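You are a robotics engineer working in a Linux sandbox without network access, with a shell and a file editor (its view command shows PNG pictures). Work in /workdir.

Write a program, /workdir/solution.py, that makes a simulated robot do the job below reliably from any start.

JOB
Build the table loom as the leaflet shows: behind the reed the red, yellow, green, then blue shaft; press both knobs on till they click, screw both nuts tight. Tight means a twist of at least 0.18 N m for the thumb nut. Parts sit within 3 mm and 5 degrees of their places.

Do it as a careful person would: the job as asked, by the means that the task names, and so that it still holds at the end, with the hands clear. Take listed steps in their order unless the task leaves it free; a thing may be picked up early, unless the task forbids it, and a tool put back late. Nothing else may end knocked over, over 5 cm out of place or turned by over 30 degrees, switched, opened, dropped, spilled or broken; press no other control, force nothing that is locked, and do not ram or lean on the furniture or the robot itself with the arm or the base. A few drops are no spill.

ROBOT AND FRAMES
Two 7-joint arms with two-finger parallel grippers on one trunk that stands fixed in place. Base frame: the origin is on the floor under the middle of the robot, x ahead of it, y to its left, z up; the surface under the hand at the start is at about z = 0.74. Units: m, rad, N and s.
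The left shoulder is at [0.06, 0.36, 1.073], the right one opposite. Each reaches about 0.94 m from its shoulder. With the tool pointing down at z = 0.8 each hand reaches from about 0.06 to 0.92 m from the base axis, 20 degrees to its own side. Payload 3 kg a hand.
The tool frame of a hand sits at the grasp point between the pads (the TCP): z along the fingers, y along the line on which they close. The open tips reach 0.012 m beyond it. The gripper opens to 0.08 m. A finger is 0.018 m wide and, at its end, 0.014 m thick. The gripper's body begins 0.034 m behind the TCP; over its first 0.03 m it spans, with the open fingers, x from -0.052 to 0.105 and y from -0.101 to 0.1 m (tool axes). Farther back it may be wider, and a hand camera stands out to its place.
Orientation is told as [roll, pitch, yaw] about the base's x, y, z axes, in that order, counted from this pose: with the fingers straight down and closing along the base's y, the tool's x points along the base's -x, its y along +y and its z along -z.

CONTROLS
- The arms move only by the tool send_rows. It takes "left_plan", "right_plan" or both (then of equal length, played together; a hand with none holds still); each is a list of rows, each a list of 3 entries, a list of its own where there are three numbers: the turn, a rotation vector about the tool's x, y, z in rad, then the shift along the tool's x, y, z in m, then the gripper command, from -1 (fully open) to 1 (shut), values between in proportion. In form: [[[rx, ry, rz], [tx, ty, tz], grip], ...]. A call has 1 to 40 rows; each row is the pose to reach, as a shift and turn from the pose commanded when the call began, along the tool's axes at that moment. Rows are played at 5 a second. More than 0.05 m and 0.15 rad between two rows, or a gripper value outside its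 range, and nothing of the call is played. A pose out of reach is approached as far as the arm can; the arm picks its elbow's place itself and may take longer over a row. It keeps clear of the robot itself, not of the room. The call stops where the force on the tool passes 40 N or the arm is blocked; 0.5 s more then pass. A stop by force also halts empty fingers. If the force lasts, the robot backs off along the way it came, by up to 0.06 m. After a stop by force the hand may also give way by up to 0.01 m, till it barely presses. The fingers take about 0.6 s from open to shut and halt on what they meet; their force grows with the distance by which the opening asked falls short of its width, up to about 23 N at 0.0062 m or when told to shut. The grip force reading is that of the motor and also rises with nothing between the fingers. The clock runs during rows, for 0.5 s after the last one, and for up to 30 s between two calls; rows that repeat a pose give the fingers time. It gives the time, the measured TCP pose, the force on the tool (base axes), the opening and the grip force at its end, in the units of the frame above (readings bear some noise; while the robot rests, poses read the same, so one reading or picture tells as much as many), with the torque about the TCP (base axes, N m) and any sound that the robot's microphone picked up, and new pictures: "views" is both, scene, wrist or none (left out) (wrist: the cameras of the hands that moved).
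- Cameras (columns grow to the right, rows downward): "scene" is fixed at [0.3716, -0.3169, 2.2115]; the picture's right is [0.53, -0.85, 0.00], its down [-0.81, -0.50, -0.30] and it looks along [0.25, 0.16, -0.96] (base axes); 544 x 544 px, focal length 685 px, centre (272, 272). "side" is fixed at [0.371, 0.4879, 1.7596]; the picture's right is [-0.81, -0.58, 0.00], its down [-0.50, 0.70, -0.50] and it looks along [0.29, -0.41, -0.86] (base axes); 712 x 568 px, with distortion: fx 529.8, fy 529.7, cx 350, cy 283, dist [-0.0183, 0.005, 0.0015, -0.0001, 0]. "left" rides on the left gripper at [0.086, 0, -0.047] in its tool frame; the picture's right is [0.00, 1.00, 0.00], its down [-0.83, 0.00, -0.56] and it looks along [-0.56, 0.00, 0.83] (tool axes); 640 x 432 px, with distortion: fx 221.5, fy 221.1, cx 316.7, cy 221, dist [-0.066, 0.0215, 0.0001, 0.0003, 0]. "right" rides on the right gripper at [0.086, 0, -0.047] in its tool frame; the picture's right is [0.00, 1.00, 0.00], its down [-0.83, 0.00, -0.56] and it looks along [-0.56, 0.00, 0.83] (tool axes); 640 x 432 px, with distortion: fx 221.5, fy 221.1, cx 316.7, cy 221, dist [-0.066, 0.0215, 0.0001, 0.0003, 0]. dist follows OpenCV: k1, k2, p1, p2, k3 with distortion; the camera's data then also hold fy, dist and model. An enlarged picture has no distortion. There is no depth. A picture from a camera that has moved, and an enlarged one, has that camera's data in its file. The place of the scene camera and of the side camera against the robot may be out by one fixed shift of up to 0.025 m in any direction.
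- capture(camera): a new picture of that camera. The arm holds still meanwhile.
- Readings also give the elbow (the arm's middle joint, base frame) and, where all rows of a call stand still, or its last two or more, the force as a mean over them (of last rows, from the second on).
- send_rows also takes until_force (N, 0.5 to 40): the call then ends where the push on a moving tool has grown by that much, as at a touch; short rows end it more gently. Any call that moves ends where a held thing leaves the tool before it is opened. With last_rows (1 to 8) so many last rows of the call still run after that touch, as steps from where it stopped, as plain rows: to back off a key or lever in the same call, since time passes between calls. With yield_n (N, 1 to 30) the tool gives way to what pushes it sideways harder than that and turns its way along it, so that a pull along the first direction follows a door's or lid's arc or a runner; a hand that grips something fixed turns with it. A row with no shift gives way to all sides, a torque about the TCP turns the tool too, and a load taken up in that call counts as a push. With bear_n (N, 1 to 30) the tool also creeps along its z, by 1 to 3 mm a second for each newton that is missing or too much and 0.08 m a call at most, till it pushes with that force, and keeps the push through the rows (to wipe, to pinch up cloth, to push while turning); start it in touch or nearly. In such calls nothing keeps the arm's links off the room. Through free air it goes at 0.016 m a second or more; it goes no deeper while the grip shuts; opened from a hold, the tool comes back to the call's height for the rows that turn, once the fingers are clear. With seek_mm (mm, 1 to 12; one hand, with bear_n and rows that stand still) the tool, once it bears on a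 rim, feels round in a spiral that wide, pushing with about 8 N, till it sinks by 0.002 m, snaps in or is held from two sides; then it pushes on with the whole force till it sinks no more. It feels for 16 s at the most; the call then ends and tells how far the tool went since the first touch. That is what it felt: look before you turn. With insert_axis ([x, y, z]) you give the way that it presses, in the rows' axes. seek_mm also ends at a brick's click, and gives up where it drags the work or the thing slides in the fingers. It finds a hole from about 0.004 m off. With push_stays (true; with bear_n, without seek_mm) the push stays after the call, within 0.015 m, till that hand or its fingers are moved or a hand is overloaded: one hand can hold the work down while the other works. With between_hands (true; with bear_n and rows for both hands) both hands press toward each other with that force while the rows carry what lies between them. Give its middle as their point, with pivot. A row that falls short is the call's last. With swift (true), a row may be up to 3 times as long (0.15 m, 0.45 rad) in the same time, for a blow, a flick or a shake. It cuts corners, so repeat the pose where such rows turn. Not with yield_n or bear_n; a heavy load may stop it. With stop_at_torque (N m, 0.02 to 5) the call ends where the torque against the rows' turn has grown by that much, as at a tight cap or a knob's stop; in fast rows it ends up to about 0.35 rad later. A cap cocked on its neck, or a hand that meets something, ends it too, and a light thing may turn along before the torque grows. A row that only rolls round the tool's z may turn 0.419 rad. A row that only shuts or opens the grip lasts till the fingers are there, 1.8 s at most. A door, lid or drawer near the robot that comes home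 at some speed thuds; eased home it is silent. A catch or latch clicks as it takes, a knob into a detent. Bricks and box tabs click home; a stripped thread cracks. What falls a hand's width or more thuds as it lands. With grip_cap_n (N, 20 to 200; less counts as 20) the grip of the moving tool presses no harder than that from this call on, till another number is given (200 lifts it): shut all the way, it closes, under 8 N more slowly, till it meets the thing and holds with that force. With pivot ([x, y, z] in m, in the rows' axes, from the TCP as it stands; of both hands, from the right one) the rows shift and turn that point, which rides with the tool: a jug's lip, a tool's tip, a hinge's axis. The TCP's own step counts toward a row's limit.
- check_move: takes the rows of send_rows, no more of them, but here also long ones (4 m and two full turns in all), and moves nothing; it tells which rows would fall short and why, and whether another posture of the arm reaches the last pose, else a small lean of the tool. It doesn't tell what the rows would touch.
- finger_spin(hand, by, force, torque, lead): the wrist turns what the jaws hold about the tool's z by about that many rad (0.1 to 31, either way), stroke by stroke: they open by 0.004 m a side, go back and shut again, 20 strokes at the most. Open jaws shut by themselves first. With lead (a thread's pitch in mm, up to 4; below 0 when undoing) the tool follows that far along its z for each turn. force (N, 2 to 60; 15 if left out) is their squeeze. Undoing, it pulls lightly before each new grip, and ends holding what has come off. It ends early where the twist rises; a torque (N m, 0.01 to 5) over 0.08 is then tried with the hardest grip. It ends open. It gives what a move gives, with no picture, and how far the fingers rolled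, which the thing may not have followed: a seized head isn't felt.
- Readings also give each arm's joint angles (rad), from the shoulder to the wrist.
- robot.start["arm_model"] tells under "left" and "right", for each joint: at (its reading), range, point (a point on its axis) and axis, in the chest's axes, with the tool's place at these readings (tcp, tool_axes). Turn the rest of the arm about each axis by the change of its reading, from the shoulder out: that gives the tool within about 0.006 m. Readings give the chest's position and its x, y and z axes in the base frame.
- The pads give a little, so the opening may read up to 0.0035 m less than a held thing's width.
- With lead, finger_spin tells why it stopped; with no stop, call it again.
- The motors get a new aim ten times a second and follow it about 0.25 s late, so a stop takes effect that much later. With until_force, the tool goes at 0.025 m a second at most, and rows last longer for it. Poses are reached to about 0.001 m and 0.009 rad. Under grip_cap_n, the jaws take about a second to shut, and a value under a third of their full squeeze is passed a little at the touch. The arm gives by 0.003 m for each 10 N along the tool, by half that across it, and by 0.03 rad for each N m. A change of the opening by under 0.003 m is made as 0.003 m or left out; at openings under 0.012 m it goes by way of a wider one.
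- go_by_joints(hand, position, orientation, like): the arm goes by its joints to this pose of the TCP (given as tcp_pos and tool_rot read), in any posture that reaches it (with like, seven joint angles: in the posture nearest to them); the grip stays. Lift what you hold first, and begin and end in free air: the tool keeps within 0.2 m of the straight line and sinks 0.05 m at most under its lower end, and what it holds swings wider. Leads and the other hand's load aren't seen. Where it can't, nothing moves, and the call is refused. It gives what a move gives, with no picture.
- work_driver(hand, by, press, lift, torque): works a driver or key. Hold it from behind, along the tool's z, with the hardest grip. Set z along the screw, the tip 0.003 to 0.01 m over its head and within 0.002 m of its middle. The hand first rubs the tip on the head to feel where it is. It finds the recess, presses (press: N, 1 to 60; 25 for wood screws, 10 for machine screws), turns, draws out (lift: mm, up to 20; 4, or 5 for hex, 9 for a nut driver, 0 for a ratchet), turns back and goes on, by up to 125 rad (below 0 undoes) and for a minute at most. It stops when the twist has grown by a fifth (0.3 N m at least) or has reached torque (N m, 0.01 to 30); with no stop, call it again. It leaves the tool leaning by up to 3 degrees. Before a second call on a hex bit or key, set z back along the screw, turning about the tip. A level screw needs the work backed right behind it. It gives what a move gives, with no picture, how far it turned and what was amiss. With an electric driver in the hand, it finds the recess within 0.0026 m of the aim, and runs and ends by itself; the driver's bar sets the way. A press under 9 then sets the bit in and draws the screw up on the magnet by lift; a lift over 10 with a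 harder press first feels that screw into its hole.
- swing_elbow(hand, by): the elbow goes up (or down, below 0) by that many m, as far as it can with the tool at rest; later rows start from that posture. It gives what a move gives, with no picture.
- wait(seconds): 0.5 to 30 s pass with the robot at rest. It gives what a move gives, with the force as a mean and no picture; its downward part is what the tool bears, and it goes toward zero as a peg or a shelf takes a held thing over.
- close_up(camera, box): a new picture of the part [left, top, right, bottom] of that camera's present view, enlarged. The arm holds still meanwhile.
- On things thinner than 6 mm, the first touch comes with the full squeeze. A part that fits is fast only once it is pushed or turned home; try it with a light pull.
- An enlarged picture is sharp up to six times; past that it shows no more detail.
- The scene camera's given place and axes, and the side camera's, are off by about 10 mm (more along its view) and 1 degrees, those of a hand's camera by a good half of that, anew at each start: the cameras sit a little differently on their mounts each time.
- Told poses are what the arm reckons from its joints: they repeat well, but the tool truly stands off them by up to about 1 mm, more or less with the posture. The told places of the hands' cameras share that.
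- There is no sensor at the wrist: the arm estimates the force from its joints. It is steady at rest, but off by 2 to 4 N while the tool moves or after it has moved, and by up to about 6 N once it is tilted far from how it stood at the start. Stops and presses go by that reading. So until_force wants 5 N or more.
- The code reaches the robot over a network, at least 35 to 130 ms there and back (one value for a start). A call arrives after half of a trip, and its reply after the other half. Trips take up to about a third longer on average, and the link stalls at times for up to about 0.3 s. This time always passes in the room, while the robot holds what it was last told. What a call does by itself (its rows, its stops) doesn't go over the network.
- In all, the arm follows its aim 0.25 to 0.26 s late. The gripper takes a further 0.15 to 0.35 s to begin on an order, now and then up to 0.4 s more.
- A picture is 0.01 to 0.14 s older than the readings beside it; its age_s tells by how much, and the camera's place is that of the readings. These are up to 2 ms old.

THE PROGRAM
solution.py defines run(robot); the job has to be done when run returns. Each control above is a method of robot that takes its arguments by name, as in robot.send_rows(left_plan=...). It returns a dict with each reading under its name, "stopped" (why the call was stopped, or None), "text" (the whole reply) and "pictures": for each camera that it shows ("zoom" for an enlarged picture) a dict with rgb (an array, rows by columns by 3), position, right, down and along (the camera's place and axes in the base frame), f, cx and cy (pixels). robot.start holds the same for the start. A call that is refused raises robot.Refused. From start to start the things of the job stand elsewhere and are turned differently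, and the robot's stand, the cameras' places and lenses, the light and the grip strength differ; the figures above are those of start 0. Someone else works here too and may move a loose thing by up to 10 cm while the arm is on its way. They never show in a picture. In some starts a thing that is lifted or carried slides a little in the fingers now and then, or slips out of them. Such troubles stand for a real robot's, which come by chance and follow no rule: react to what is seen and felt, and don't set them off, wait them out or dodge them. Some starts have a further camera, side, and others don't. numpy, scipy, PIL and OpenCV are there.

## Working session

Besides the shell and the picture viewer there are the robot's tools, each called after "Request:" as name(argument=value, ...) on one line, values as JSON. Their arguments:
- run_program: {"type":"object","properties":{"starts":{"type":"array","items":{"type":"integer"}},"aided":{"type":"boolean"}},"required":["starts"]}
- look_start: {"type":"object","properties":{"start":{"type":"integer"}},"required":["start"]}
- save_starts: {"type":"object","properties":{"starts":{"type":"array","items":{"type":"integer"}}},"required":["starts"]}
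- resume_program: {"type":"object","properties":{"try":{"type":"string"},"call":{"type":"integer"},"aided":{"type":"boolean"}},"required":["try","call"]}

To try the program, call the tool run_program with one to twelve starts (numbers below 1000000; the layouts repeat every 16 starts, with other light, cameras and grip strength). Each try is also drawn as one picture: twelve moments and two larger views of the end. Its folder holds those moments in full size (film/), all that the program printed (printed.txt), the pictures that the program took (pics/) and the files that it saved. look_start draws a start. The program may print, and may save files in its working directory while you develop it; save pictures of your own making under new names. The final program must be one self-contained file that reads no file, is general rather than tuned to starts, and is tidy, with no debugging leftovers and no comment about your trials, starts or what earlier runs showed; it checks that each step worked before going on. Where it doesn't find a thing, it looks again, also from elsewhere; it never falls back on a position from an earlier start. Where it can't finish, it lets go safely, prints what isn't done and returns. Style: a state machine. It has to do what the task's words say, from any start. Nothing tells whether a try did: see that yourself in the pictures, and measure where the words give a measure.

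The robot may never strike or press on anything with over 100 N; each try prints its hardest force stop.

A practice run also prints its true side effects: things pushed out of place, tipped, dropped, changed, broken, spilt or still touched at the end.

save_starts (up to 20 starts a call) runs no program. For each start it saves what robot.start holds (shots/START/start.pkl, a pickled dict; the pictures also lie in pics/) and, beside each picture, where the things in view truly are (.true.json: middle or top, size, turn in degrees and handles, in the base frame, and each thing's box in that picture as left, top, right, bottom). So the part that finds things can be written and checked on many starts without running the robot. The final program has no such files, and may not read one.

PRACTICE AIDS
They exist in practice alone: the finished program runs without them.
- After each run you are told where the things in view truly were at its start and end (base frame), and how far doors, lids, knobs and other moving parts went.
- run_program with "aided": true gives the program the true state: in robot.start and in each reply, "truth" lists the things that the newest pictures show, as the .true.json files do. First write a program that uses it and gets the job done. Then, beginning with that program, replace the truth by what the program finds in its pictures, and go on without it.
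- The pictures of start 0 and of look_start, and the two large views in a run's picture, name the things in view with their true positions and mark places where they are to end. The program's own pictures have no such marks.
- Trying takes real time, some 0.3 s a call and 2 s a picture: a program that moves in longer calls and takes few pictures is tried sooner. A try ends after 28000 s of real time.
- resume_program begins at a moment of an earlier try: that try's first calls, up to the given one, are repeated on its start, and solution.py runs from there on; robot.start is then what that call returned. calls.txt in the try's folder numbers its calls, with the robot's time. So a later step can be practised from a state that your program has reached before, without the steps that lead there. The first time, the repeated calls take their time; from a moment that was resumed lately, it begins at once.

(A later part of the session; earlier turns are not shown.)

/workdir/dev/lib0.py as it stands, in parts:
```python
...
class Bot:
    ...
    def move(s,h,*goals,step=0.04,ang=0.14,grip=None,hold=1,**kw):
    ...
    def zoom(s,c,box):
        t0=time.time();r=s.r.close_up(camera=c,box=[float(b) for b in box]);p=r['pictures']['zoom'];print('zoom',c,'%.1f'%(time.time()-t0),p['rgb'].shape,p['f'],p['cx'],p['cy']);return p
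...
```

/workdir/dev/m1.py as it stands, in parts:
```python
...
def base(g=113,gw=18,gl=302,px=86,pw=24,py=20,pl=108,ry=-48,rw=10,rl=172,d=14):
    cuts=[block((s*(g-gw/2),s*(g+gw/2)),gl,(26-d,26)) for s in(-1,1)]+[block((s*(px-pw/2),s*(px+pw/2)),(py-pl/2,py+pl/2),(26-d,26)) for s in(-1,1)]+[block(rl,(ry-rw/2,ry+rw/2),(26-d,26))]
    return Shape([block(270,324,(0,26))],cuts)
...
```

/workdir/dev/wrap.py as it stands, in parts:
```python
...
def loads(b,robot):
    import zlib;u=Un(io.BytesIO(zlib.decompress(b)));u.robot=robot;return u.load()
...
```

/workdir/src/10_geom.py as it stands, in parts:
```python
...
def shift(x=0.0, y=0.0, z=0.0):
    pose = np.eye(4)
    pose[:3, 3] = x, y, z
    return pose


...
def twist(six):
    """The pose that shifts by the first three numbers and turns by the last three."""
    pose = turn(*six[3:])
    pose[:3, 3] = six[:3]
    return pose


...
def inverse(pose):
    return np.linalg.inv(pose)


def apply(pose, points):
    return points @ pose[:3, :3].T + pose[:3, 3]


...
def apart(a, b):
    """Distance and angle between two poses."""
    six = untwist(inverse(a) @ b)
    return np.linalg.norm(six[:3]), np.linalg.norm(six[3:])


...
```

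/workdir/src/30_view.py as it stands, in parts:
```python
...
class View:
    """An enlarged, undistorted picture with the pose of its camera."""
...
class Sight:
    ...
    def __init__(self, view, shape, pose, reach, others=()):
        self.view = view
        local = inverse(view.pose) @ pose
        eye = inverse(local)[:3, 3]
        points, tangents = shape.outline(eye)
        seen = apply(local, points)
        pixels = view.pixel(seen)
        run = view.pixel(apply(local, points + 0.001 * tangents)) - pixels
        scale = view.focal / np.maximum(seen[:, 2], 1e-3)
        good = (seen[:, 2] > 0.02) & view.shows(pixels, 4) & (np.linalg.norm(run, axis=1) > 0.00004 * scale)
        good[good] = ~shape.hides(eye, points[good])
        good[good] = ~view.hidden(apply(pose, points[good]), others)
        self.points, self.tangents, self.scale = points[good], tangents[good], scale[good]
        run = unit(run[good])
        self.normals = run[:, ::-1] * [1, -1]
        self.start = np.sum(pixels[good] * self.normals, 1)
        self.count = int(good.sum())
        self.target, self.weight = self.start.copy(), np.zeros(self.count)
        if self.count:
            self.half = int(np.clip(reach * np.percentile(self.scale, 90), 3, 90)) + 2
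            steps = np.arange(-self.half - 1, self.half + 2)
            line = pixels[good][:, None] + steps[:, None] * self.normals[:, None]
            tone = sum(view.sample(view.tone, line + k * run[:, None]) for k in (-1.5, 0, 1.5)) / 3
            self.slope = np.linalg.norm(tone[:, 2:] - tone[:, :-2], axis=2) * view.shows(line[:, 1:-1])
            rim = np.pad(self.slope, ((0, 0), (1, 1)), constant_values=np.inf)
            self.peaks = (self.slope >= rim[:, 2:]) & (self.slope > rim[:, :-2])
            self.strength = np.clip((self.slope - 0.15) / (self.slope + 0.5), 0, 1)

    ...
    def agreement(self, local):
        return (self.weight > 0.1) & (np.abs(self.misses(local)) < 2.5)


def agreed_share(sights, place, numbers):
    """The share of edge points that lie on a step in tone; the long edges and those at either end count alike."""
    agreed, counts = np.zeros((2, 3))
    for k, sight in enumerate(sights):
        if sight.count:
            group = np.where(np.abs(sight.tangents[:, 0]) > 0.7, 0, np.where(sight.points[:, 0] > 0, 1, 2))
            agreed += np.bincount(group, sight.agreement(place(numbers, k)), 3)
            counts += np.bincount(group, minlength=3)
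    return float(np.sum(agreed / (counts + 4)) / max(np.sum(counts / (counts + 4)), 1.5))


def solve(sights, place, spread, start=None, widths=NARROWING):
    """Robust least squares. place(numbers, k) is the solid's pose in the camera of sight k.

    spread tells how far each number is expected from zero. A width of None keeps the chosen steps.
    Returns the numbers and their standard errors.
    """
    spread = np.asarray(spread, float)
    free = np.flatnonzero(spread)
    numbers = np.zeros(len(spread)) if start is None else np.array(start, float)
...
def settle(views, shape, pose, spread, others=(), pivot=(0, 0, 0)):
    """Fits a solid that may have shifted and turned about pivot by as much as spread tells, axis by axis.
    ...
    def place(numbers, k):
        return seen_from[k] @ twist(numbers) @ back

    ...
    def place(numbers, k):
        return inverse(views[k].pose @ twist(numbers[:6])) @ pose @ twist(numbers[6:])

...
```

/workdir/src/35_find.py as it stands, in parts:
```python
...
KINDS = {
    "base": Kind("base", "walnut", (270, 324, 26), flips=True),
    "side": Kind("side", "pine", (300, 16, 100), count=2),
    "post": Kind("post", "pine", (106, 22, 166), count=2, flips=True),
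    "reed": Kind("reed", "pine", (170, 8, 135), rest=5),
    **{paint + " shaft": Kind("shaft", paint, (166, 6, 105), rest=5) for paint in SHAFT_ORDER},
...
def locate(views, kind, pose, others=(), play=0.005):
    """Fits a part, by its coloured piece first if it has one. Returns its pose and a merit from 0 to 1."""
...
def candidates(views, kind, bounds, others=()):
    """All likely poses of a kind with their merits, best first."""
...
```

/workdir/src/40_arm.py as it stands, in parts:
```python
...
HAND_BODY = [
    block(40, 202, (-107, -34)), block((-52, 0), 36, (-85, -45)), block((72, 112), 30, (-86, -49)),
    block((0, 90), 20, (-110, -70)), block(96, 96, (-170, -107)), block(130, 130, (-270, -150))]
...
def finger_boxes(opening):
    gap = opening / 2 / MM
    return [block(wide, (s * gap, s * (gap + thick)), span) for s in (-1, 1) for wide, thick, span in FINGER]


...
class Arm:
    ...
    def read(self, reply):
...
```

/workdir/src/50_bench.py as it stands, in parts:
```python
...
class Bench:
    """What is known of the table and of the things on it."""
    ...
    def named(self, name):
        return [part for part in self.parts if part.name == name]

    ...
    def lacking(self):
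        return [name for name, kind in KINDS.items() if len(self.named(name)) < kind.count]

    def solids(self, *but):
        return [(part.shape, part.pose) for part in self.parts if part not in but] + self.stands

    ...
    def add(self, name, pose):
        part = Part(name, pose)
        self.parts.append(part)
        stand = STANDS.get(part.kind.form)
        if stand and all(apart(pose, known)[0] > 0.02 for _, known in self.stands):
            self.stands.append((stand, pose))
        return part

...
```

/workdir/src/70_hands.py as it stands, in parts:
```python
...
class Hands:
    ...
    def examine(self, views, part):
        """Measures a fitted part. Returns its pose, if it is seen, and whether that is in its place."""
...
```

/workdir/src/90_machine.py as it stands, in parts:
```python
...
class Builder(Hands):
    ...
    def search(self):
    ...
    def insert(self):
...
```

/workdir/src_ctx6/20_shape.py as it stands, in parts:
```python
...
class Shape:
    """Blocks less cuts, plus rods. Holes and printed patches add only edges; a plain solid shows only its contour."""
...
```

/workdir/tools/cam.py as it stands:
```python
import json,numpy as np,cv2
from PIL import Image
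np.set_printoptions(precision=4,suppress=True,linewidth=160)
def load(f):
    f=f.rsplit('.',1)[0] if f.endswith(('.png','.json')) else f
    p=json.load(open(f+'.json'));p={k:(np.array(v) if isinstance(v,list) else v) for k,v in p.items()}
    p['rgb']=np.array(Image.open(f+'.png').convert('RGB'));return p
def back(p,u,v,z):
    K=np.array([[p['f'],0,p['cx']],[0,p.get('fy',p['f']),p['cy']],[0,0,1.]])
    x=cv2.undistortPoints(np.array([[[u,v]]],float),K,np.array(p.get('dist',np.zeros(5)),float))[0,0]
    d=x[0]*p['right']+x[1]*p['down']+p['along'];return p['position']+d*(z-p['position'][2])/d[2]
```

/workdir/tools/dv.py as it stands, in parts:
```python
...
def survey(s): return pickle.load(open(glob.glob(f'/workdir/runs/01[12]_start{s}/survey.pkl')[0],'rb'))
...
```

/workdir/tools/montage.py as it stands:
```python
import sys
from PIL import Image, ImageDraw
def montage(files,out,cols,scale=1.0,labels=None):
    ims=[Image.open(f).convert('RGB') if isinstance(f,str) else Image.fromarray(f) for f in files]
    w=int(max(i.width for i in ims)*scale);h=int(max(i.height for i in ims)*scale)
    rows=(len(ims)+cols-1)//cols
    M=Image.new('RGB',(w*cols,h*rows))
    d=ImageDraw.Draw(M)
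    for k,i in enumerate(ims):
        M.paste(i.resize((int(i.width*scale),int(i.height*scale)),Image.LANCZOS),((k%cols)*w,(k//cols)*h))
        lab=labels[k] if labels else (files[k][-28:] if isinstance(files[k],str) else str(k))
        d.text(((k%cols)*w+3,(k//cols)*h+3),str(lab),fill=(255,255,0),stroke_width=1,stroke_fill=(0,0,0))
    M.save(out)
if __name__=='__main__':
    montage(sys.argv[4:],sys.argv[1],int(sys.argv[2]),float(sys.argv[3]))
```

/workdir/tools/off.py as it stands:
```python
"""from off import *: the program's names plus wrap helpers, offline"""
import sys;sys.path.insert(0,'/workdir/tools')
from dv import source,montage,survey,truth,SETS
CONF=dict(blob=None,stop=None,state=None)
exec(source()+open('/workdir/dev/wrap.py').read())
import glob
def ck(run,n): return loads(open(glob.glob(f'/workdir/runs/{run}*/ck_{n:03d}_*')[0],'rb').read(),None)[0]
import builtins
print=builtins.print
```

View /workdir/tmp/ov_a.jpg

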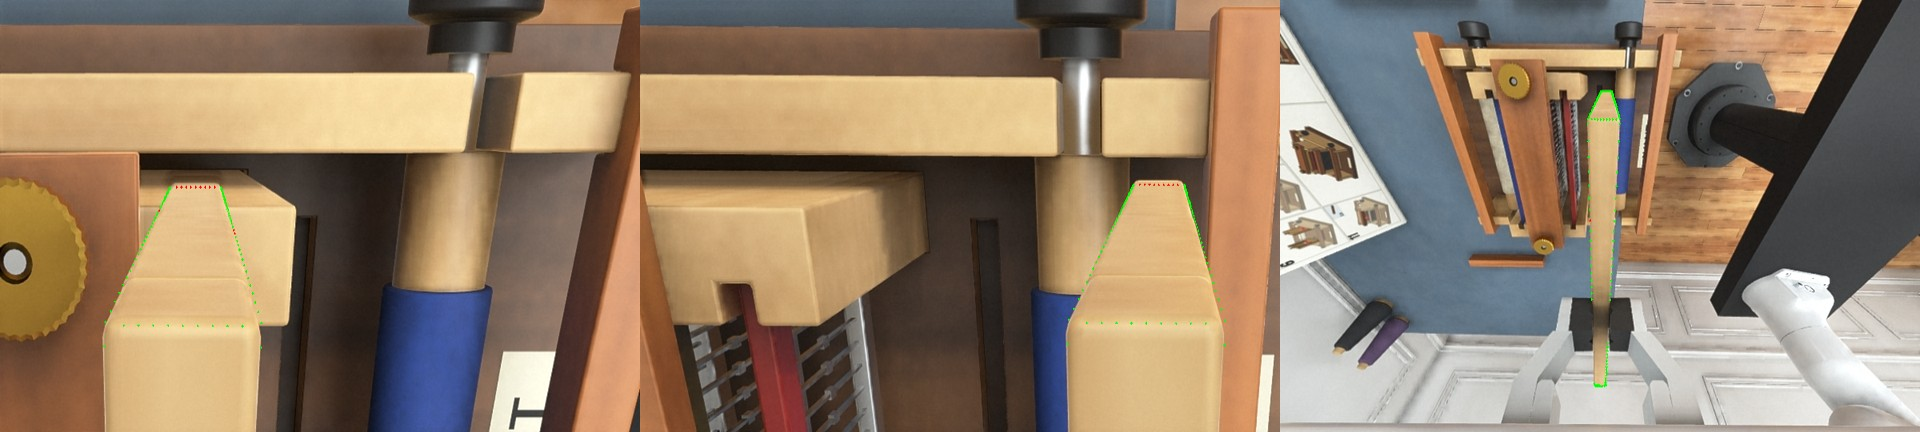

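```bash
cd /workdir && cat > dev/f4.py <<'EOF'
"""benchmark of feel variants on aim views"""
import sys;sys.path.insert(0,'/workdir/tools')
import off
from off import *
from cam import load
import json,re,pickle
def cases(runs):
  for run in runs:
    d=glob.glob(f'/workdir/runs/{run}*')[0]
    pics=[f for f in sorted(glob.glob(d+'/pics/*zoom.json'),key=lambda f:int(f.split('/')[-1].split('_')[0]))]
    cks=sorted(glob.glob(d+'/ck_*'))
    cu=[int(c[0]) for c in (l.split() for l in open(d+'/calls.txt') if l[0].isdigit()) if c[3]=='close_up']
    for a,bb in zip(cks,cks[1:]):
        if '_aim_' not in a or '_insert_' not in bb: continue
        c0,c1=[int(re.search(r'call(\d+)',x).group(1)) for x in (a,bb)]
        b=loads(open(bb,'rb').read(),None)[0];arm=b.move.arm;part=arm.load
        sel=[pics[k] for k,c in enumerate(cu) if c0<c<=c1]
        vs=[]
        for f in sel[:-1]:
            v=View(load(f),arm.mount);v.pose=arm.lens@arm.mount;v.own=[(Shape(finger_boxes(arm.width)+HAND_BODY[:1]),np.eye(4))];vs.append(v)
        if len(vs)>=6: yield run,c0,part,arm.held,vs
def share5(sights, place, numbers):
    agreed, counts = np.zeros((2, 6))
    for k, sight in enumerate(sights):
        if sight.count:
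            axis=np.abs(sight.tangents).argmax(1)
            group = 2*axis+((sight.points[:,0]>0)&(axis>0))
            agreed += np.bincount(group, sight.agreement(place(numbers, k)), 6)
            counts += np.bincount(group, minlength=6)
    return float(np.sum(agreed / (counts + 4)) / max(np.sum(counts / (counts + 4)), 1.5))
share3=off.agreed_share
def variant(views,part,held,margin,brk,plays=(0.0005,0.003,0.009)):
    best=(None,-1);pivot=inverse(held)[:3,3]
    for play in plays:
        spread = np.array([play, 0.0003, play, 0.002, 10 * play, 0.003])
        fit = settle(views, part.shape, held, spread, (), pivot)
        best = fit if fit[1] > best[1] + margin else best
        if best[1]>brk: break
    return best
rng=np.random.default_rng(0);res={}
for run,c0,part,held,vs in cases(sys.argv[1:]):
    off.agreed_share=share5
    thin=part.grasp.width<.01;piv=inverse(held)[:3,3]
    ref=settle(vs,part.shape,held,np.array([.001,.0003,.001,.06 if thin else .002,.01,.003]),(),piv)[0]
    ref,m=variant(vs,part,ref,.01,2,(0.0005,.002,.004))
    for trial in range(4):
        s=(0.3,1,1,2.5)[trial]
        st=ref@shift(*piv)@twist(np.array([rng.normal()*.001,0,rng.normal()*.0015,0,rng.normal()*.015,0])*s)@shift(*-piv)
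        for name,sh,views,mg,brk in (('old',share3,vs[1:2],.08,.85),('wide5',share5,vs[1:2],.03,2),('zoom3',share3,vs[1:4],.08,.85),('zoom5',share5,vs[1:4],.03,2),('zoom5b',share5,vs[1:4],.01,2)):
            off.agreed_share=sh
            f,mm=variant(views,part,st,mg,brk)
            ends=part.shape.bounds*(1,0,0)
            e=np.abs(apply(inverse(ref)@f,ends)-ends).max(0)*1e3
            res.setdefault((part.kind.form,name),[]).append(e)
for k in sorted(res):
    e=np.array(res[k]);print(k,len(e),'x med %.2f 90%% %.2f max %.1f | z med %.2f 90%% %.2f max %.1f'%(*np.percentile(e[:,0],[50,90,100]),*np.percentile(e[:,2],[50,90,100])))
EOF
time OMP_NUM_THREADS=1 python3 dev/f4.py 043_start1006 043_start1007
```

```text
('beam', 'old') 16 x med 0.73 90% 1.47 max 1.6 | z med 0.34 90% 0.86 max 1.2
('beam', 'wide5') 16 x med 0.61 90% 1.37 max 1.6 | z med 0.31 90% 0.93 max 1.2
('beam', 'zoom3') 16 x med 0.79 90% 1.60 max 1.8 | z med 0.27 90% 0.68 max 1.1
('beam', 'zoom5') 16 x med 0.58 90% 1.60 max 1.8 | z med 0.25 90% 0.68 max 1.1
('beam', 'zoom5b') 16 x med 0.59 90% 1.60 max 2.0 | z med 0.28 90% 0.89 max 1.1
('cap', 'old') 8 x med 0.03 90% 0.44 max 0.9 | z med 0.25 90% 3.63 max 8.3
('cap', 'wide5') 8 x med 0.03 90% 0.44 max 0.9 | z med 0.25 90% 3.63 max 8.3
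('cap', 'zoom3') 8 x med 0.02 90% 0.57 max 1.4 | z med 0.14 90% 1.95 max 2.8
('cap', 'zoom5') 8 x med 0.02 90% 0.57 max 1.4 | z med 0.14 90% 1.95 max 2.8
('cap', 'zoom5b') 8 x med 0.02 90% 0.47 max 1.4 | z med 0.11 90% 1.42 max 2.8
('post', 'old') 16 x med 0.16 90% 0.56 max 2.4 | z med 0.11 90% 1.15 max 1.3
('post', 'wide5') 16 x med 0.13 90% 0.31 max 0.5 | z med 0.10 90% 1.15 max 1.3
('post', 'zoom3') 16 x med 0.02 90% 0.58 max 1.7 | z med 0.06 90% 1.18 max 1.3
('post', 'zoom5') 16 x med 0.02 90% 0.34 max 0.6 | z med 0.06 90% 1.18 max 1.3
('post', 'zoom5b') 16 x med 0.02 90% 0.34 max 0.6 | z med 0.07 90% 1.18 max 1.3
('reed', 'old') 24 x med 0.14 90% 0.38 max 0.7 | z med 0.22 90% 0.68 max 2.5
('reed', 'wide5') 24 x med 0.12 90% 0.64 max 0.9 | z med 0.21 90% 0.64 max 0.9
('reed', 'zoom3') 24 x med 0.06 90% 0.67 max 0.8 | z med 0.16 90% 0.83 max 1.2
('reed', 'zoom5') 24 x med 0.06 90% 0.75 max 0.8 | z med 0.15 90% 0.82 max 1.2
('reed', 'zoom5b') 24 x med 0.04 90% 0.75 max 0.8 | z med 0.12 90% 0.82 max 1.2
('roller', 'old') 16 x med 0.06 90% 0.94 max 1.1 | z med 0.38 90% 0.72 max 0.9
('roller', 'wide5') 16 x med 0.06 90% 0.62 max 1.1 | z med 0.32 90% 0.72 max 0.9
('roller', 'zoom3') 16 x med 0.16 90% 1.15 max 1.3 | z med 0.22 90% 0.78 max 2.0
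('roller', 'zoom5') 16 x med 0.16 90% 1.11 max 1.2 | z med 0.24 90% 1.39 max 2.0
('roller', 'zoom5b') 16 x med 0.09 90% 1.09 max 1.2 | z med 0.18 90% 1.21 max 1.5
('shaft', 'old') 36 x med 0.35 90% 1.76 max 5.3 | z med 0.75 90% 2.43 max 5.8
('shaft', 'wide5') 36 x med 0.17 90% 1.11 max 2.3 | z med 0.52 90% 1.34 max 2.4
('shaft', 'zoom3') 36 x med 0.17 90% 1.62 max 3.2 | z med 0.74 90% 2.19 max 5.8
('shaft', 'zoom5') 36 x med 0.06 90% 0.72 max 1.7 | z med 0.32 90% 1.36 max 2.8
('shaft', 'zoom5b') 36 x med 0.07 90% 0.30 max 1.7 | z med 0.31 90% 1.20 max 2.3
('side', 'old') 28 x med 0.11 90% 0.47 max 0.6 | z med 0.31 90% 1.26 max 2.1
('side', 'wide5') 28 x med 0.13 90% 0.49 max 1.1 | z med 0.31 90% 1.26 max 2.0
('side', 'zoom3') 28 x med 0.07 90% 0.43 max 0.7 | z med 0.27 90% 1.25 max 1.9
('side', 'zoom5') 28 x med 0.07 90% 0.37 max 1.0 | z med 0.24 90% 1.15 max 1.8
('side', 'zoom5b') 28 x med 0.08 90% 0.37 max 1.0 | z med 0.22 90% 0.73 max 1.8
('top', 'old') 8 x med 0.05 90% 0.27 max 0.5 | z med 0.10 90% 0.81 max 1.5
('top', 'wide5') 8 x med 0.05 90% 0.27 max 0.5 | z med 0.10 90% 0.43 max 0.5
('top', 'zoom3') 8 x med 0.02 90% 0.23 max 0.4 | z med 0.07 90% 0.83 max 1.4
('top', 'zoom5') 8 x med 0.02 90% 0.23 max 0.4 | z med 0.07 90% 0.40 max 0.6
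('top', 'zoom5b') 8 x med 0.02 90% 0.04 max 0.1 | z med 0.05 90% 0.10 max 0.1
real	0m46.437s
user	0m45.867s
sys	0m0.203s
```

```bash
cd /workdir && cat tools/dv.py; head -30 dev/m4.py; head -40 dev/p2.py; grep -l "spot\|take_stock" dev/*.py
```

```text
import sys,glob,pickle,json
sys.path.insert(0,'/workdir/tools')
from cam import load
from montage import montage
from PIL import Image
import numpy as np
np.set_printoptions(precision=4,suppress=True,linewidth=170)
def source(upto=99):
    return ''.join(open(f).read() for f in sorted(glob.glob('/workdir/src/*.py')) if int(f.split('/')[-1][:2])<=upto)
def draw(sight,local,img=None,k=2):
    import cv2
    v=sight.view
    if img is None: img=cv2.resize(v.rgb.astype(np.uint8),None,fx=k,fy=k,interpolation=cv2.INTER_CUBIC)
    if not sight.count: return img
    px=v.pixel(sight.points@local[:3,:3].T+local[:3,3]);ok=sight.agreement(local)
    for p,o in zip(px,ok): cv2.circle(img,tuple(int(round(a*16)) for a in ((p+0.5)*k-0.5)),16,(0,255,0) if o else (255,0,0),-1,shift=4)
    return img
SETS=[16,33,50,67,84,101,118,135,152,169,186,203,220,237,254,271]
def survey(s): return pickle.load(open(glob.glob(f'/workdir/runs/01[12]_start{s}/survey.pkl')[0],'rb'))
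def truth(s):
    """list of (kind, colour, x,y,z,yaw) in my frames"""
    out={}
    for f in glob.glob(f'/workdir/shots/{s}/pics/*.true.json')+glob.glob(f'/workdir/shots/{s%16}/pics/*.true.json'):
        for t in json.load(open(f))['things']: out[(t['name'],round(t['centre'][0],2),round(t['centre'][1],2))]=t
    res=[]
    for t in out.values():
        n=t['name'];x,y,z=t['centre'];a=t['yaw'];z0=0.74
        k={'loom base':'base','loom side':'side','breast beam':'beam','castle post':'post','cloth roller':'cloth','warp roller':'warp','loom reed':'reed','reed cap':'cap','castle top':'top'}.get(n,n.split()[0])
        if k in('side','post'): a+=90
        if k in('cloth','warp'): a=-90;y+=0.0095;z0=0.761
        if k in('red','yellow','green','blue','reed'): z0=0.745
        if not any(r[0]==k and abs(r[1]-x)+abs(r[2]-y)<0.02 for r in res): res.append((k,x,y,z0,np.radians(a)))
    return res
import sys;sys.path.insert(0,'tools');sys.path.insert(0,'dev')
from dv import *
exec(source(30))
import m3
M=np.load('tmp/mountR4.npy')
P='runs/007_start4/pics/'
def fit(names,S,pose,sym,others=(),radial=None,k=2,P=P,M=M,rng=6):
    ims=[];sights=[];locs=[]
    for n in names:
        v=View(load(P+n+'_zoom'),M);L=inverse(v.pose)@pose
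        s=Sight(v,S,pose,0.012,others);pl=lambda n,k:L@twist(n)
        n=scan([s],pl,[np.arange(-rng,rng+1)*MM]*2+[np.arange(-2,3,2)*MM,[0],[0],np.arange(-2,3)*0.5*DEG])
        for it in range(2):
            s=Sight(v,S,pose@twist(n),0.005,others)
            n,e=solve([s],pl,[.005,.005,.001,.002,.002,.02],n,widths=(0.002,0.001,0.0005))
        print(n*1e3,round(s.agreement(L@twist(n)).mean(),2),s.count)
        ims.append(draw(s,L@twist(n),k=k));sights.append(s);locs.append(L@twist(n))
    m3.tickfit(sights,locs,S,sym,radial)
    return ims
if __name__=='__main__':
    fit(('004','006','009','011','014','016','019'),SHAPES['base'],upright(0.816,-0.1547,0.74,-85.5*DEG),(1,0,0))
    rack=Shape([block(186,208,(0,20))],[block(168,about(y,7),(5,20)) for y in (-84,-42,0,42,84)])
    a=fit(['021'],rack,upright(0.84,-0.44,0.74,-90*DEG),(1,0,0),[(SHAPES['shaft'],upright(x,-0.44,0.745,-90*DEG)) for x in (0.756,0.798,0.84,0.882)])
    b=fit(['021'],SHAPES['shaft'],upright(0.756,-0.44,0.745,-90*DEG),(1,1,0))
    c=fit(['022'],SHAPES['roller'],upright(0.588,-0.463,0.761,-90*DEG),(0,1,1),radial=0,rng=12)
    cr=Shape(pair(lambda s:block(about(113*s,14),124,(0,30)))+[block(212,16,(0,8))],pair(lambda s:block(260,about(37*s,11.2),(16,30))))
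    d=fit(['022'],cr,upright(0.625,-0.463,0.74,-90*DEG),(1,1,0),[(SHAPES['roller'],upright(x,-0.463,0.761,-90*DEG)) for x in (0.588,0.662)],rng=12)
    montage(a+b+c+d,'tmp/a.png',2,0.62)
"""offline full plan over layouts: p2.py [jolt] idx..."""
import sys;sys.path.insert(0,'tools')
from dv import *
exec(source(60))
import time
class R: start=pickle.load(open('shots/0/start.pkl','rb'))
arms=[Arm(R,h) for h in HANDS]
def bench_of(s):
    tb,found=pickle.load(open(f'tmp/found{s}.pkl','rb'));b=Bench(tb,found[0][2])
    for n,m,p in found[1:]: b.add(n,p)
    b.free[:]=True
    return b
def desc(m):
    g=m.grip;t=np.arctan2(g[2,0],-g[2,2])/DEG
    return '%s%.1f(t%.0f o%.0f h%.0f%s)'%(m.arm.name[0].upper(),m.cost,t,g[0,3]*1e3,g[2,3]*1e3,' l%.0f'%(m.lean/DEG) if m.lean else '')
for k in sys.argv[1:]:
    s=SETS[int(k)];t0=time.time();b=bench_of(s);steps=leaflet();line=[]
    for n in range(45):
        op=[[x for x in st if not x.part] for st in steps if not all(x.part for x in st)]
        if not op: break
        t=time.time()
        m=clearing_move(arms,b,op) or drawing_move(arms,b) or fitting_move(arms,b,op[0])
        t=time.time()-t;tt=' %.0fs'%t if t>5 else ''
        if not m: line.append('FAIL '+op[0][0].name);break
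        m.part.pose=m.goal
        if m.seat:
            m.part.seat,m.seat.part,m.part.place=m.seat,m.part,m.place
            if m.cost>3 or tt: line.append(m.seat.name.replace(' shaft','').replace(' roller','R').replace(' ','')[:9]+':'+desc(m)+tt)
        else: line.append(('PARK' if m.part is not b.base else '')+m.part.name.split()[-1]+':'+desc(m)+('@%.2f,%.2f'%tuple(m.goal[:2,3]))+tt)
    print(k,'%.0fs n%d'%(time.time()-t0,n),' '.join(line),flush=True)
dev/c4.py
```

```bash
cd /workdir && cat dev/c4.py dev/c5.py | head -70; python3 - <<'EOF'
import sys;sys.path.insert(0,'tools')
from dv import *
s=survey(16);print(type(s), s.keys() if isinstance(s,dict) else [type(x) for x in s][:5])
m=pickle.load(open('tmp/mounts.pkl','rb'));print(type(m),list(m)[:3])
EOF
```

```text
import sys;sys.path.insert(0,'tools')
from off import *
import time
b=ck('035_start1003',134);B=b.bench
seat=b.open_seats()[0][0];part=B.loose('beam')[0]
print(B.bounds,six(B.base.pose),six(part.pose))
for p in B.parts: print(p.name,p.seat and p.seat.name,six(p.pose)[[0,1,5]])
o=ways_to_put(b.arms,B,part,B.base.pose@seat.pose,seat)
print(len(o),[(round(c,1),a.name,six(g)[[0,2]]) for c,a,g,p in o[:60]])
sp=list(spots_to_park(B,part));print(len(sp),[six(s)[[0,1,5]] for s in sp[:20]])
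Image.fromarray(np.kron((B.free*255).astype(np.uint8)[::-1,::-1],np.ones((2,2),np.uint8))).save('tmp/free.png')
for a in b.arms:
  for c,g in GRASPS['beam'].grips[:3]: print(a.name,best_taking(a,B,part,part.pose,g)[0])
import sys;sys.path.insert(0,'tools')
from off import *
for s in (1000,1001,1002,1003):
    f=sorted(glob.glob(f'runs/035_start{s}/ck_*choose*'))[0]
    b=loads(open(f,'rb').read(),None)[0];B=b.bench;arm=b.arms[1]
    print(s,[(p.name[:5],six(p.pose)[[0,1,5]].round().tolist()) for p in B.parts if p.kind.form in('roller','shaft')])
    rs=[p for p in B.parts if p.kind.form=='roller']
    for p in rs:
      for gone in (0,1):
        others=[q for q in rs if q is not p] if gone else []
        room=Room(B.solids(p,*others)+[B.table,(p.shape,p.pose)])
        line=[]
        for h in (-5,-2,1,4,7):
            best=(np.inf,)
            for roll in range(-40,41,2):
              for yaw in (0,np.pi):
                for spare in FINGER_ROOM:
                    tool=p.pose@turn(x=roll*DEG)@tool_at((0,0,h*MM),yaw)
                    c=strain(arm,room,[tool,backed(tool,.02),backed(tool,.045),raised(tool,.02)],0.031+2*spare)
                    best=min(best,(round(c,2),roll,spare))
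            line.append((h,)+tuple(map(float,best)))
        print('  ',p.name,'other gone' if gone else 'both',line)
<class 'dict'> dict_keys(['views', 'truth'])
<class 'dict'> [(16, 'left'), (16, 'right'), (33, 'left')]
```

```bash
cd /workdir && cat > dev/r1.py <<'EOF'
"""regression of merits (stock, sight, examine) on recorded runs: r1.py runs..."""
import sys;sys.path.insert(0,'/workdir/tools')
import off
from off import *
from cam import load
import json,re
def index(run):
    d=glob.glob(f'/workdir/runs/{run}*')[0]
    pics=sorted(glob.glob(d+'/pics/*zoom.json'),key=lambda f:int(f.split('/')[-1].split('_')[0]))
    cu=[int(c[0]) for c in (l.split() for l in open(d+'/calls.txt') if l[0].isdigit()) if c[3]=='close_up']
    cks=[(f.split('/')[-1].split('_')[2] if 'give' not in f else 'give_up',int(re.search(r'call(\d+)',f).group(1)),f) for f in sorted(glob.glob(d+'/ck_*'))]
    return dict(zip(cu,pics)),cks
def view(f,arm,width=None):
    v=View(load(f),arm.mount);v.white=arm.white;v.own=[(Shape(finger_boxes(arm.width if width is None else width)+HAND_BODY[:1]),v.told@inverse(arm.lens))];return v
def get(f): return loads(open(f,'rb').read(),None)[0]
if __name__=='__main__':
  for run in sys.argv[1:]:
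    pics,cks=index(run)
    b=get(cks[1][2]);B=b.bench
    fs=[pics[c] for c in sorted(pics) if c<=cks[1][1]][12:]
    vs=[view(f,b.arms[int(load(f)['position'][1]<0)]) for f in fs]
    line=[];known=[(B.base.shape,B.base.pose)];N=Bench(B.bounds,B.base.pose)
    for name in N.lacking():
        c=candidates(vs,KINDS[name],B.bounds,N.solids())
        tr=[m for m,p in c if any(apart(p,q.pose)[0]<.006 for q in B.named(name))];fa=[m for m,p in c if not any(apart(p,q.pose)[0]<.02 for q in B.named(name))]
        line.append('%s %s/%.2f'%(name[:4],','.join('%.2f'%m for m in tr[:KINDS[name].count]),max(fa+[0])))
        for q in B.named(name): N.add(name,q.pose)
    print(run,' '.join(line))
    S=[];E=[]
    for (s,c0,f0),(s1,c1,f1) in zip(cks,cks[1:]):
        if s=='sight' and s1=='take':
            b=get(f0);m=b.move;vs=[view(pics[c],m.arm,m.opening) for c in sorted(pics) if c0<c<=c1]
            p,mer=locate(vs,m.part.kind,m.part.pose,b.bench.solids(m.part));q=get(f1).move.part.pose
            S.append('%s%.2f(%.1f)'%(m.part.name[:2],mer,apart(p,q)[0]*1e3))
        if s=='check' and s1=='choose':
            b=get(f0);m=b.move;vs=[view(pics[c],m.arm) for c in sorted(pics) if c0<c<=c1][:3]
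            out=[];off.note=lambda *a:out.append(a)
            p,h=b.examine(vs,m.part);E.append('%s%.2f%s'%(m.part.name[:2],out[0][2],'' if h else '!'))
    print('  sight',*S);print('  exam',*E)
EOF
cp src/30_view.py tmp/30_new.py
sed -i 's/> 0.00004 \* scale)/> 0.0002 * scale)/' src/30_view.py
time OMP_NUM_THREADS=1 python3 dev/r1.py 043_start1006 043_start1007 040
python3 - <<'EOF'
s=open('/workdir/tmp/30_new.py').read()
old=s[s.index("def agreed_share"):s.index("def solve")]
new='''def agreed_share(sights, place, numbers):
    """The share of edge points that lie on a step in tone; the edges of each direction and end count alike."""
    agreed, counts = np.zeros((2, 6))
    for k, sight in enumerate(sights):
        if sight.count:
            axis = np.abs(sight.tangents).argmax(1)
            group = 2 * axis + (axis > 0) * (sight.points[:, 0] > 0)
            agreed += np.bincount(group, sight.agreement(place(numbers, k)), 6)
            counts += np.bincount(group, minlength=6)
    return float(np.sum(agreed / (counts + 4)) / max(np.sum(counts / (counts + 4)), 1.5))


'''
open('/workdir/src/30_view.py','w').write(s.replace(old,new))
EOF
OMP_NUM_THREADS=1 python3 dev/r1.py 043_start1006 043_start1007 040
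```

```text
043_start1006 side 0.81,0.75/0.60 post 0.81,0.75/0.47 reed 0.73/0.29 red  0.80/0.38 yell 0.79/0.39 gree 0.84/0.00 blue 0.85/0.41 clot 0.72/0.25 warp 0.85/0.25 beam 0.92,0.60/0.00 cast 0.93/0.00 reed 0.93/0.31 knob 0.96,0.91/0.06 nut 0.91,0.55/0.00
  sight kn0.90(0.0) ba0.93(0.0) si0.73(0.0) si0.76(0.0) cl0.70(0.0) wa0.79(0.0) kn0.96(0.0) kn1.00(0.0) kn0.89(0.0) be0.98(0.0) be1.00(0.0) po0.86(0.0) po0.82(0.0) re0.96(0.0) ye0.98(0.0) gr0.86(0.0) bl0.95(0.0) ca0.98(0.0) nu0.68(0.0) nu0.84(0.0) nu0.83(0.0) re0.69(0.0)
  exam si0.93 si0.94 cl0.93 wa0.93 be0.96 be0.83 po0.93 po0.95 re1.00 ye1.00 gr0.94 bl0.89 ca0.97
043_start1007 side 0.66,0.64/0.36 post 0.79,0.76/0.19 reed 0.72/0.37 red  0.69/0.36 yell 0.84/0.45 gree 0.83/0.39 blue 0.79/0.48 clot 0.66/0.21 warp 0.82/0.29 beam 0.81,0.76/0.53 cast 0.91/0.00 reed 0.97/0.00 knob 0.97,0.96/0.05 nut 0.98,0.92/0.08
  sight ba0.95(0.0) be0.97(0.0) ba0.92(0.0) si0.74(0.0) si0.75(0.0) cl0.68(0.0) wa0.75(0.0) kn0.95(0.0) kn0.84(0.0) kn1.00(0.0) be0.96(0.0) be0.97(0.0) po0.51(0.0) po0.62(0.0) re0.87(0.0) ye0.96(0.0) gr0.84(0.0) bl0.92(0.0) ca0.98(0.0) nu0.91(0.0) nu0.89(0.0) re0.75(0.0) re0.96(0.0)
  exam si0.95 si0.98 cl0.86 wa0.94 be0.98 be0.92 po0.81 po0.84 re0.90 ye1.00 gr0.95 bl0.94 ca0.93 re0.90 re0.99
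040 side 0.73,0.73/0.44 post 0.84,0.80/0.38 reed 0.69/0.29 red  0.83/0.47 yell 0.89/0.45 gree 0.83/0.35 blue 0.75/0.12 clot 0.67/0.11 warp 0.82/0.21 beam 0.85,0.74/0.00 cast 0.87/0.22 reed 0.97/0.61 knob 0.96,0.90/0.20 nut 0.95,0.92/0.12
  sight ba0.97(0.0) ba0.90(0.0) si0.81(0.0) si0.89(0.0) cl0.60(0.0) wa0.67(0.0) kn0.97(0.0) kn0.89(0.0) kn1.00(0.0) be1.00(0.0) be1.00(0.0) po0.85(0.0) po0.83(0.0) re0.95(0.0) ye0.94(0.0)
  exam si0.96 si0.99 cl0.88 wa0.93 be1.00 be0.88 po0.92 po0.92 re0.89
043_start1006 side 0.80,0.74/0.54 post 0.80,0.76/0.44 reed 0.74/0.31 red  0.79/0.32 yell 0.81/0.45 gree 0.86/0.00 blue 0.81/0.42 clot 0.69/0.23 warp 0.84/0.29 beam 0.93,0.65/0.00 cast 0.91/0.00 reed 0.94/0.28 knob 0.97,0.83/0.09 nut 0.92,0.57/0.00
  sight kn0.90(0.0) ba0.90(0.0) si0.73(0.0) si0.75(0.0) cl0.66(0.3) wa0.77(0.0) kn0.97(0.1) kn1.00(0.0) kn0.92(0.1) be0.91(0.5) be1.00(0.0) po0.87(0.3) po0.81(0.0) re0.95(0.0) ye0.97(0.2) gr0.82(0.0) bl0.83(0.1) ca0.99(0.0) nu0.67(0.0) nu0.77(0.0) nu0.82(0.0) re0.65(0.1)
  exam si0.93 si0.94 cl0.90 wa0.90 be0.93 be0.79 po0.93 po0.95 re1.00 ye1.00 gr0.94 bl0.84 ca0.96
043_start1007 side 0.65,0.64/0.33 post 0.81,0.77/0.18 reed 0.76/0.40 red  0.78/0.31 yell 0.74/0.36 gree 0.83/0.31 blue 0.78/0.13 clot 0.66/0.17 warp 0.81/0.26 beam 0.81,0.65/0.47 cast 0.86/0.00 reed 0.97/0.00 knob 0.98,0.96/0.05 nut 0.99,0.93/0.09
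  sight ba0.94(0.0) be0.92(0.0) ba0.90(0.0) si0.74(0.0) si0.74(0.0) cl0.67(0.0) wa0.74(0.0) kn0.94(0.1) kn0.83(0.0) kn1.00(0.0) be0.83(0.0) be0.78(0.0) po0.57(0.0) po0.67(0.0) re0.78(0.1) ye0.93(0.1) gr0.80(0.1) bl0.87(0.1) ca0.98(0.0) nu0.90(0.0) nu0.87(0.0) re0.72(0.0) re0.90(0.1)
  exam si0.93 si0.98 cl0.85 wa0.90 be0.94 be0.90 po0.82 po0.75 re1.00 ye1.00 gr1.00 bl1.00 ca0.95 re0.86 re0.99
040 side 0.74,0.70/0.44 post 0.83,0.77/0.36 reed 0.71/0.29 red  0.76/0.47 yell 0.78/0.44 gree 0.83/0.30 blue 0.70/0.12 clot 0.65/0.11 warp 0.80/0.20 beam 0.75,0.73/0.35 cast 0.78/0.21 reed 0.87/0.51 knob 0.96,0.91/0.20 nut 0.96,0.94/0.13
  sight ba0.93(0.0) ba0.87(0.0) si0.81(0.1) si0.88(0.0) cl0.56(0.0) wa0.65(0.0) kn0.97(0.2) kn0.91(0.0) kn0.91(0.0) be1.00(0.0) be1.00(0.0) po0.84(0.2) po0.83(0.0) re0.95(0.2) ye0.93(2.9)
  exam si0.97 si0.99 cl0.86 wa0.91 be1.00 be0.86 po0.89 po0.93 re0.97
real	1m32.727s
user	1m29.581s
sys	0m3.953s
```

```bash
cd /workdir && for r in 035_start1000 035_start1001 035_start1002 035_start1003 039_start1002 040_start1004 043_start1006 043_start1007; do echo == $r; awk '/^\[/{st=$2; if ($2=="sight") what=$5" "$6} /^   carry/{flag=1} /^   held/{ if (flag) {line=$0; gsub(/[\[\]]/," ",line); split(line,a," "); if (a[3]*a[3]>2.25||a[5]*a[5]>2.25||a[7]*a[7]>225||a[2]<0.75) print what, $0; flag=0}}' runs/$r/log.txt; done
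```

```text
== 035_start1000
warp roller    held 0.92 [ 1.   0.6  2.7  0.2 -3.2 -0.2]
== 035_start1001
park nut    held 0.93 [  2.3   0.1  -2.1   0.  -11.3   0. ]
warp roller    held 0.87 [ 0.2 -0.  -3.8 -0.  -0.2 -0.5]
== 035_start1002
left post    held 0.65 [ 0.3 -0.2 -0.4  1.  -1.  -1.6]
left nut    held 0.80 [ 2.  -0.1 -1.4 -0.  13.   0. ]
left nut    held 0.82 [ 3.  -0.1 -1.4 -0.  16.4  0. ]
== 035_start1003
right side    held 0.96 [ 2.  -0.  -0.6  0.1 -6.8  0.9]
right side    held 0.96 [ 2.   0.  -0.3  0.1 -7.7 -0.5]
back beam    held 0.58 [ 0.  -0.4 -0.   0.1 -0.8  0.3]
== 039_start1002
blue shaft    held 0.96 [-2.3  0.  -5.8 -0.1 33.2  0.5]
castle top    held 0.88 [-0.9 -0.2 -3.6 -0.1 -1.8  0. ]
reed r    held 0.91 [-4.1 -0.  -3.8 -0.   6.2  1. ]
reed r    held 0.88 [  3.2  -0.2  -2.8  -0.  -21.3   0.8]
reed cap    held 0.96 [ 0.6 -0.2  2.1 -0.1 -8.7  0.1]
== 040_start1004
right side    held 0.78 [  3.7  -0.   -1.8   0.2 -40.1  -0.3]
warp roller    held 0.77 [ 0.9 -0.4 -2.  -0.   0.9 -0.5]
red shaft    held 0.77 [-2.7  0.4 -4.   0.9 25.2 -1. ]
== 043_start1006
right nut    held 0.95 [ 0.7  0.4 -1.9  0.   0.  -0. ]
reed r    held 0.92 [ 0.3 -0.2 -2.2 -0.   5.3 -0.4]
== 043_start1007
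right post    held 0.53 [ 0.6  0.1  0.4 -0.1 -2.5  0.4]
```

```bash
cd /workdir && python3 - <<'EOF'
import sys;sys.path.insert(0,'tools');sys.path.insert(0,'dev')
from r1 import *
pics,cks=index('040')
ims=[np.array(Image.open(pics[c][:-5]+'.png').convert('RGB')) for c in sorted(pics) if 527<c<=535]
ims+=[np.array(Image.open('runs/041_start1005/ov_069_drop0.jpg'))[:,:640]]
r2=np.hstack([np.array(Image.open('runs/041_start1005/ov_087_drop2.jpg'))[:,:640],np.array(Image.open('runs/041_start1005/ov_103_drop3.jpg'))[:,:640],np.array(Image.open('runs/043_start1006/ov_833_around.jpg'))[:,:640]])
Image.fromarray(np.vstack([np.hstack(ims[:3]),r2])).save('tmp/a.jpg',quality=88)
EOF
```

```text
Traceback (most recent call last):
  File "<stdin>", line 7, in <module>
ValueError: all the input array dimensions except for the concatenation axis must match exactly, but along dimension 0, the array at index 0 has size 435 and the array at index 2 has size 432
```

View /workdir/tmp/a.jpg

```text
The path /workdir/tmp/a.jpg does not exist. Please provide a valid path.
```

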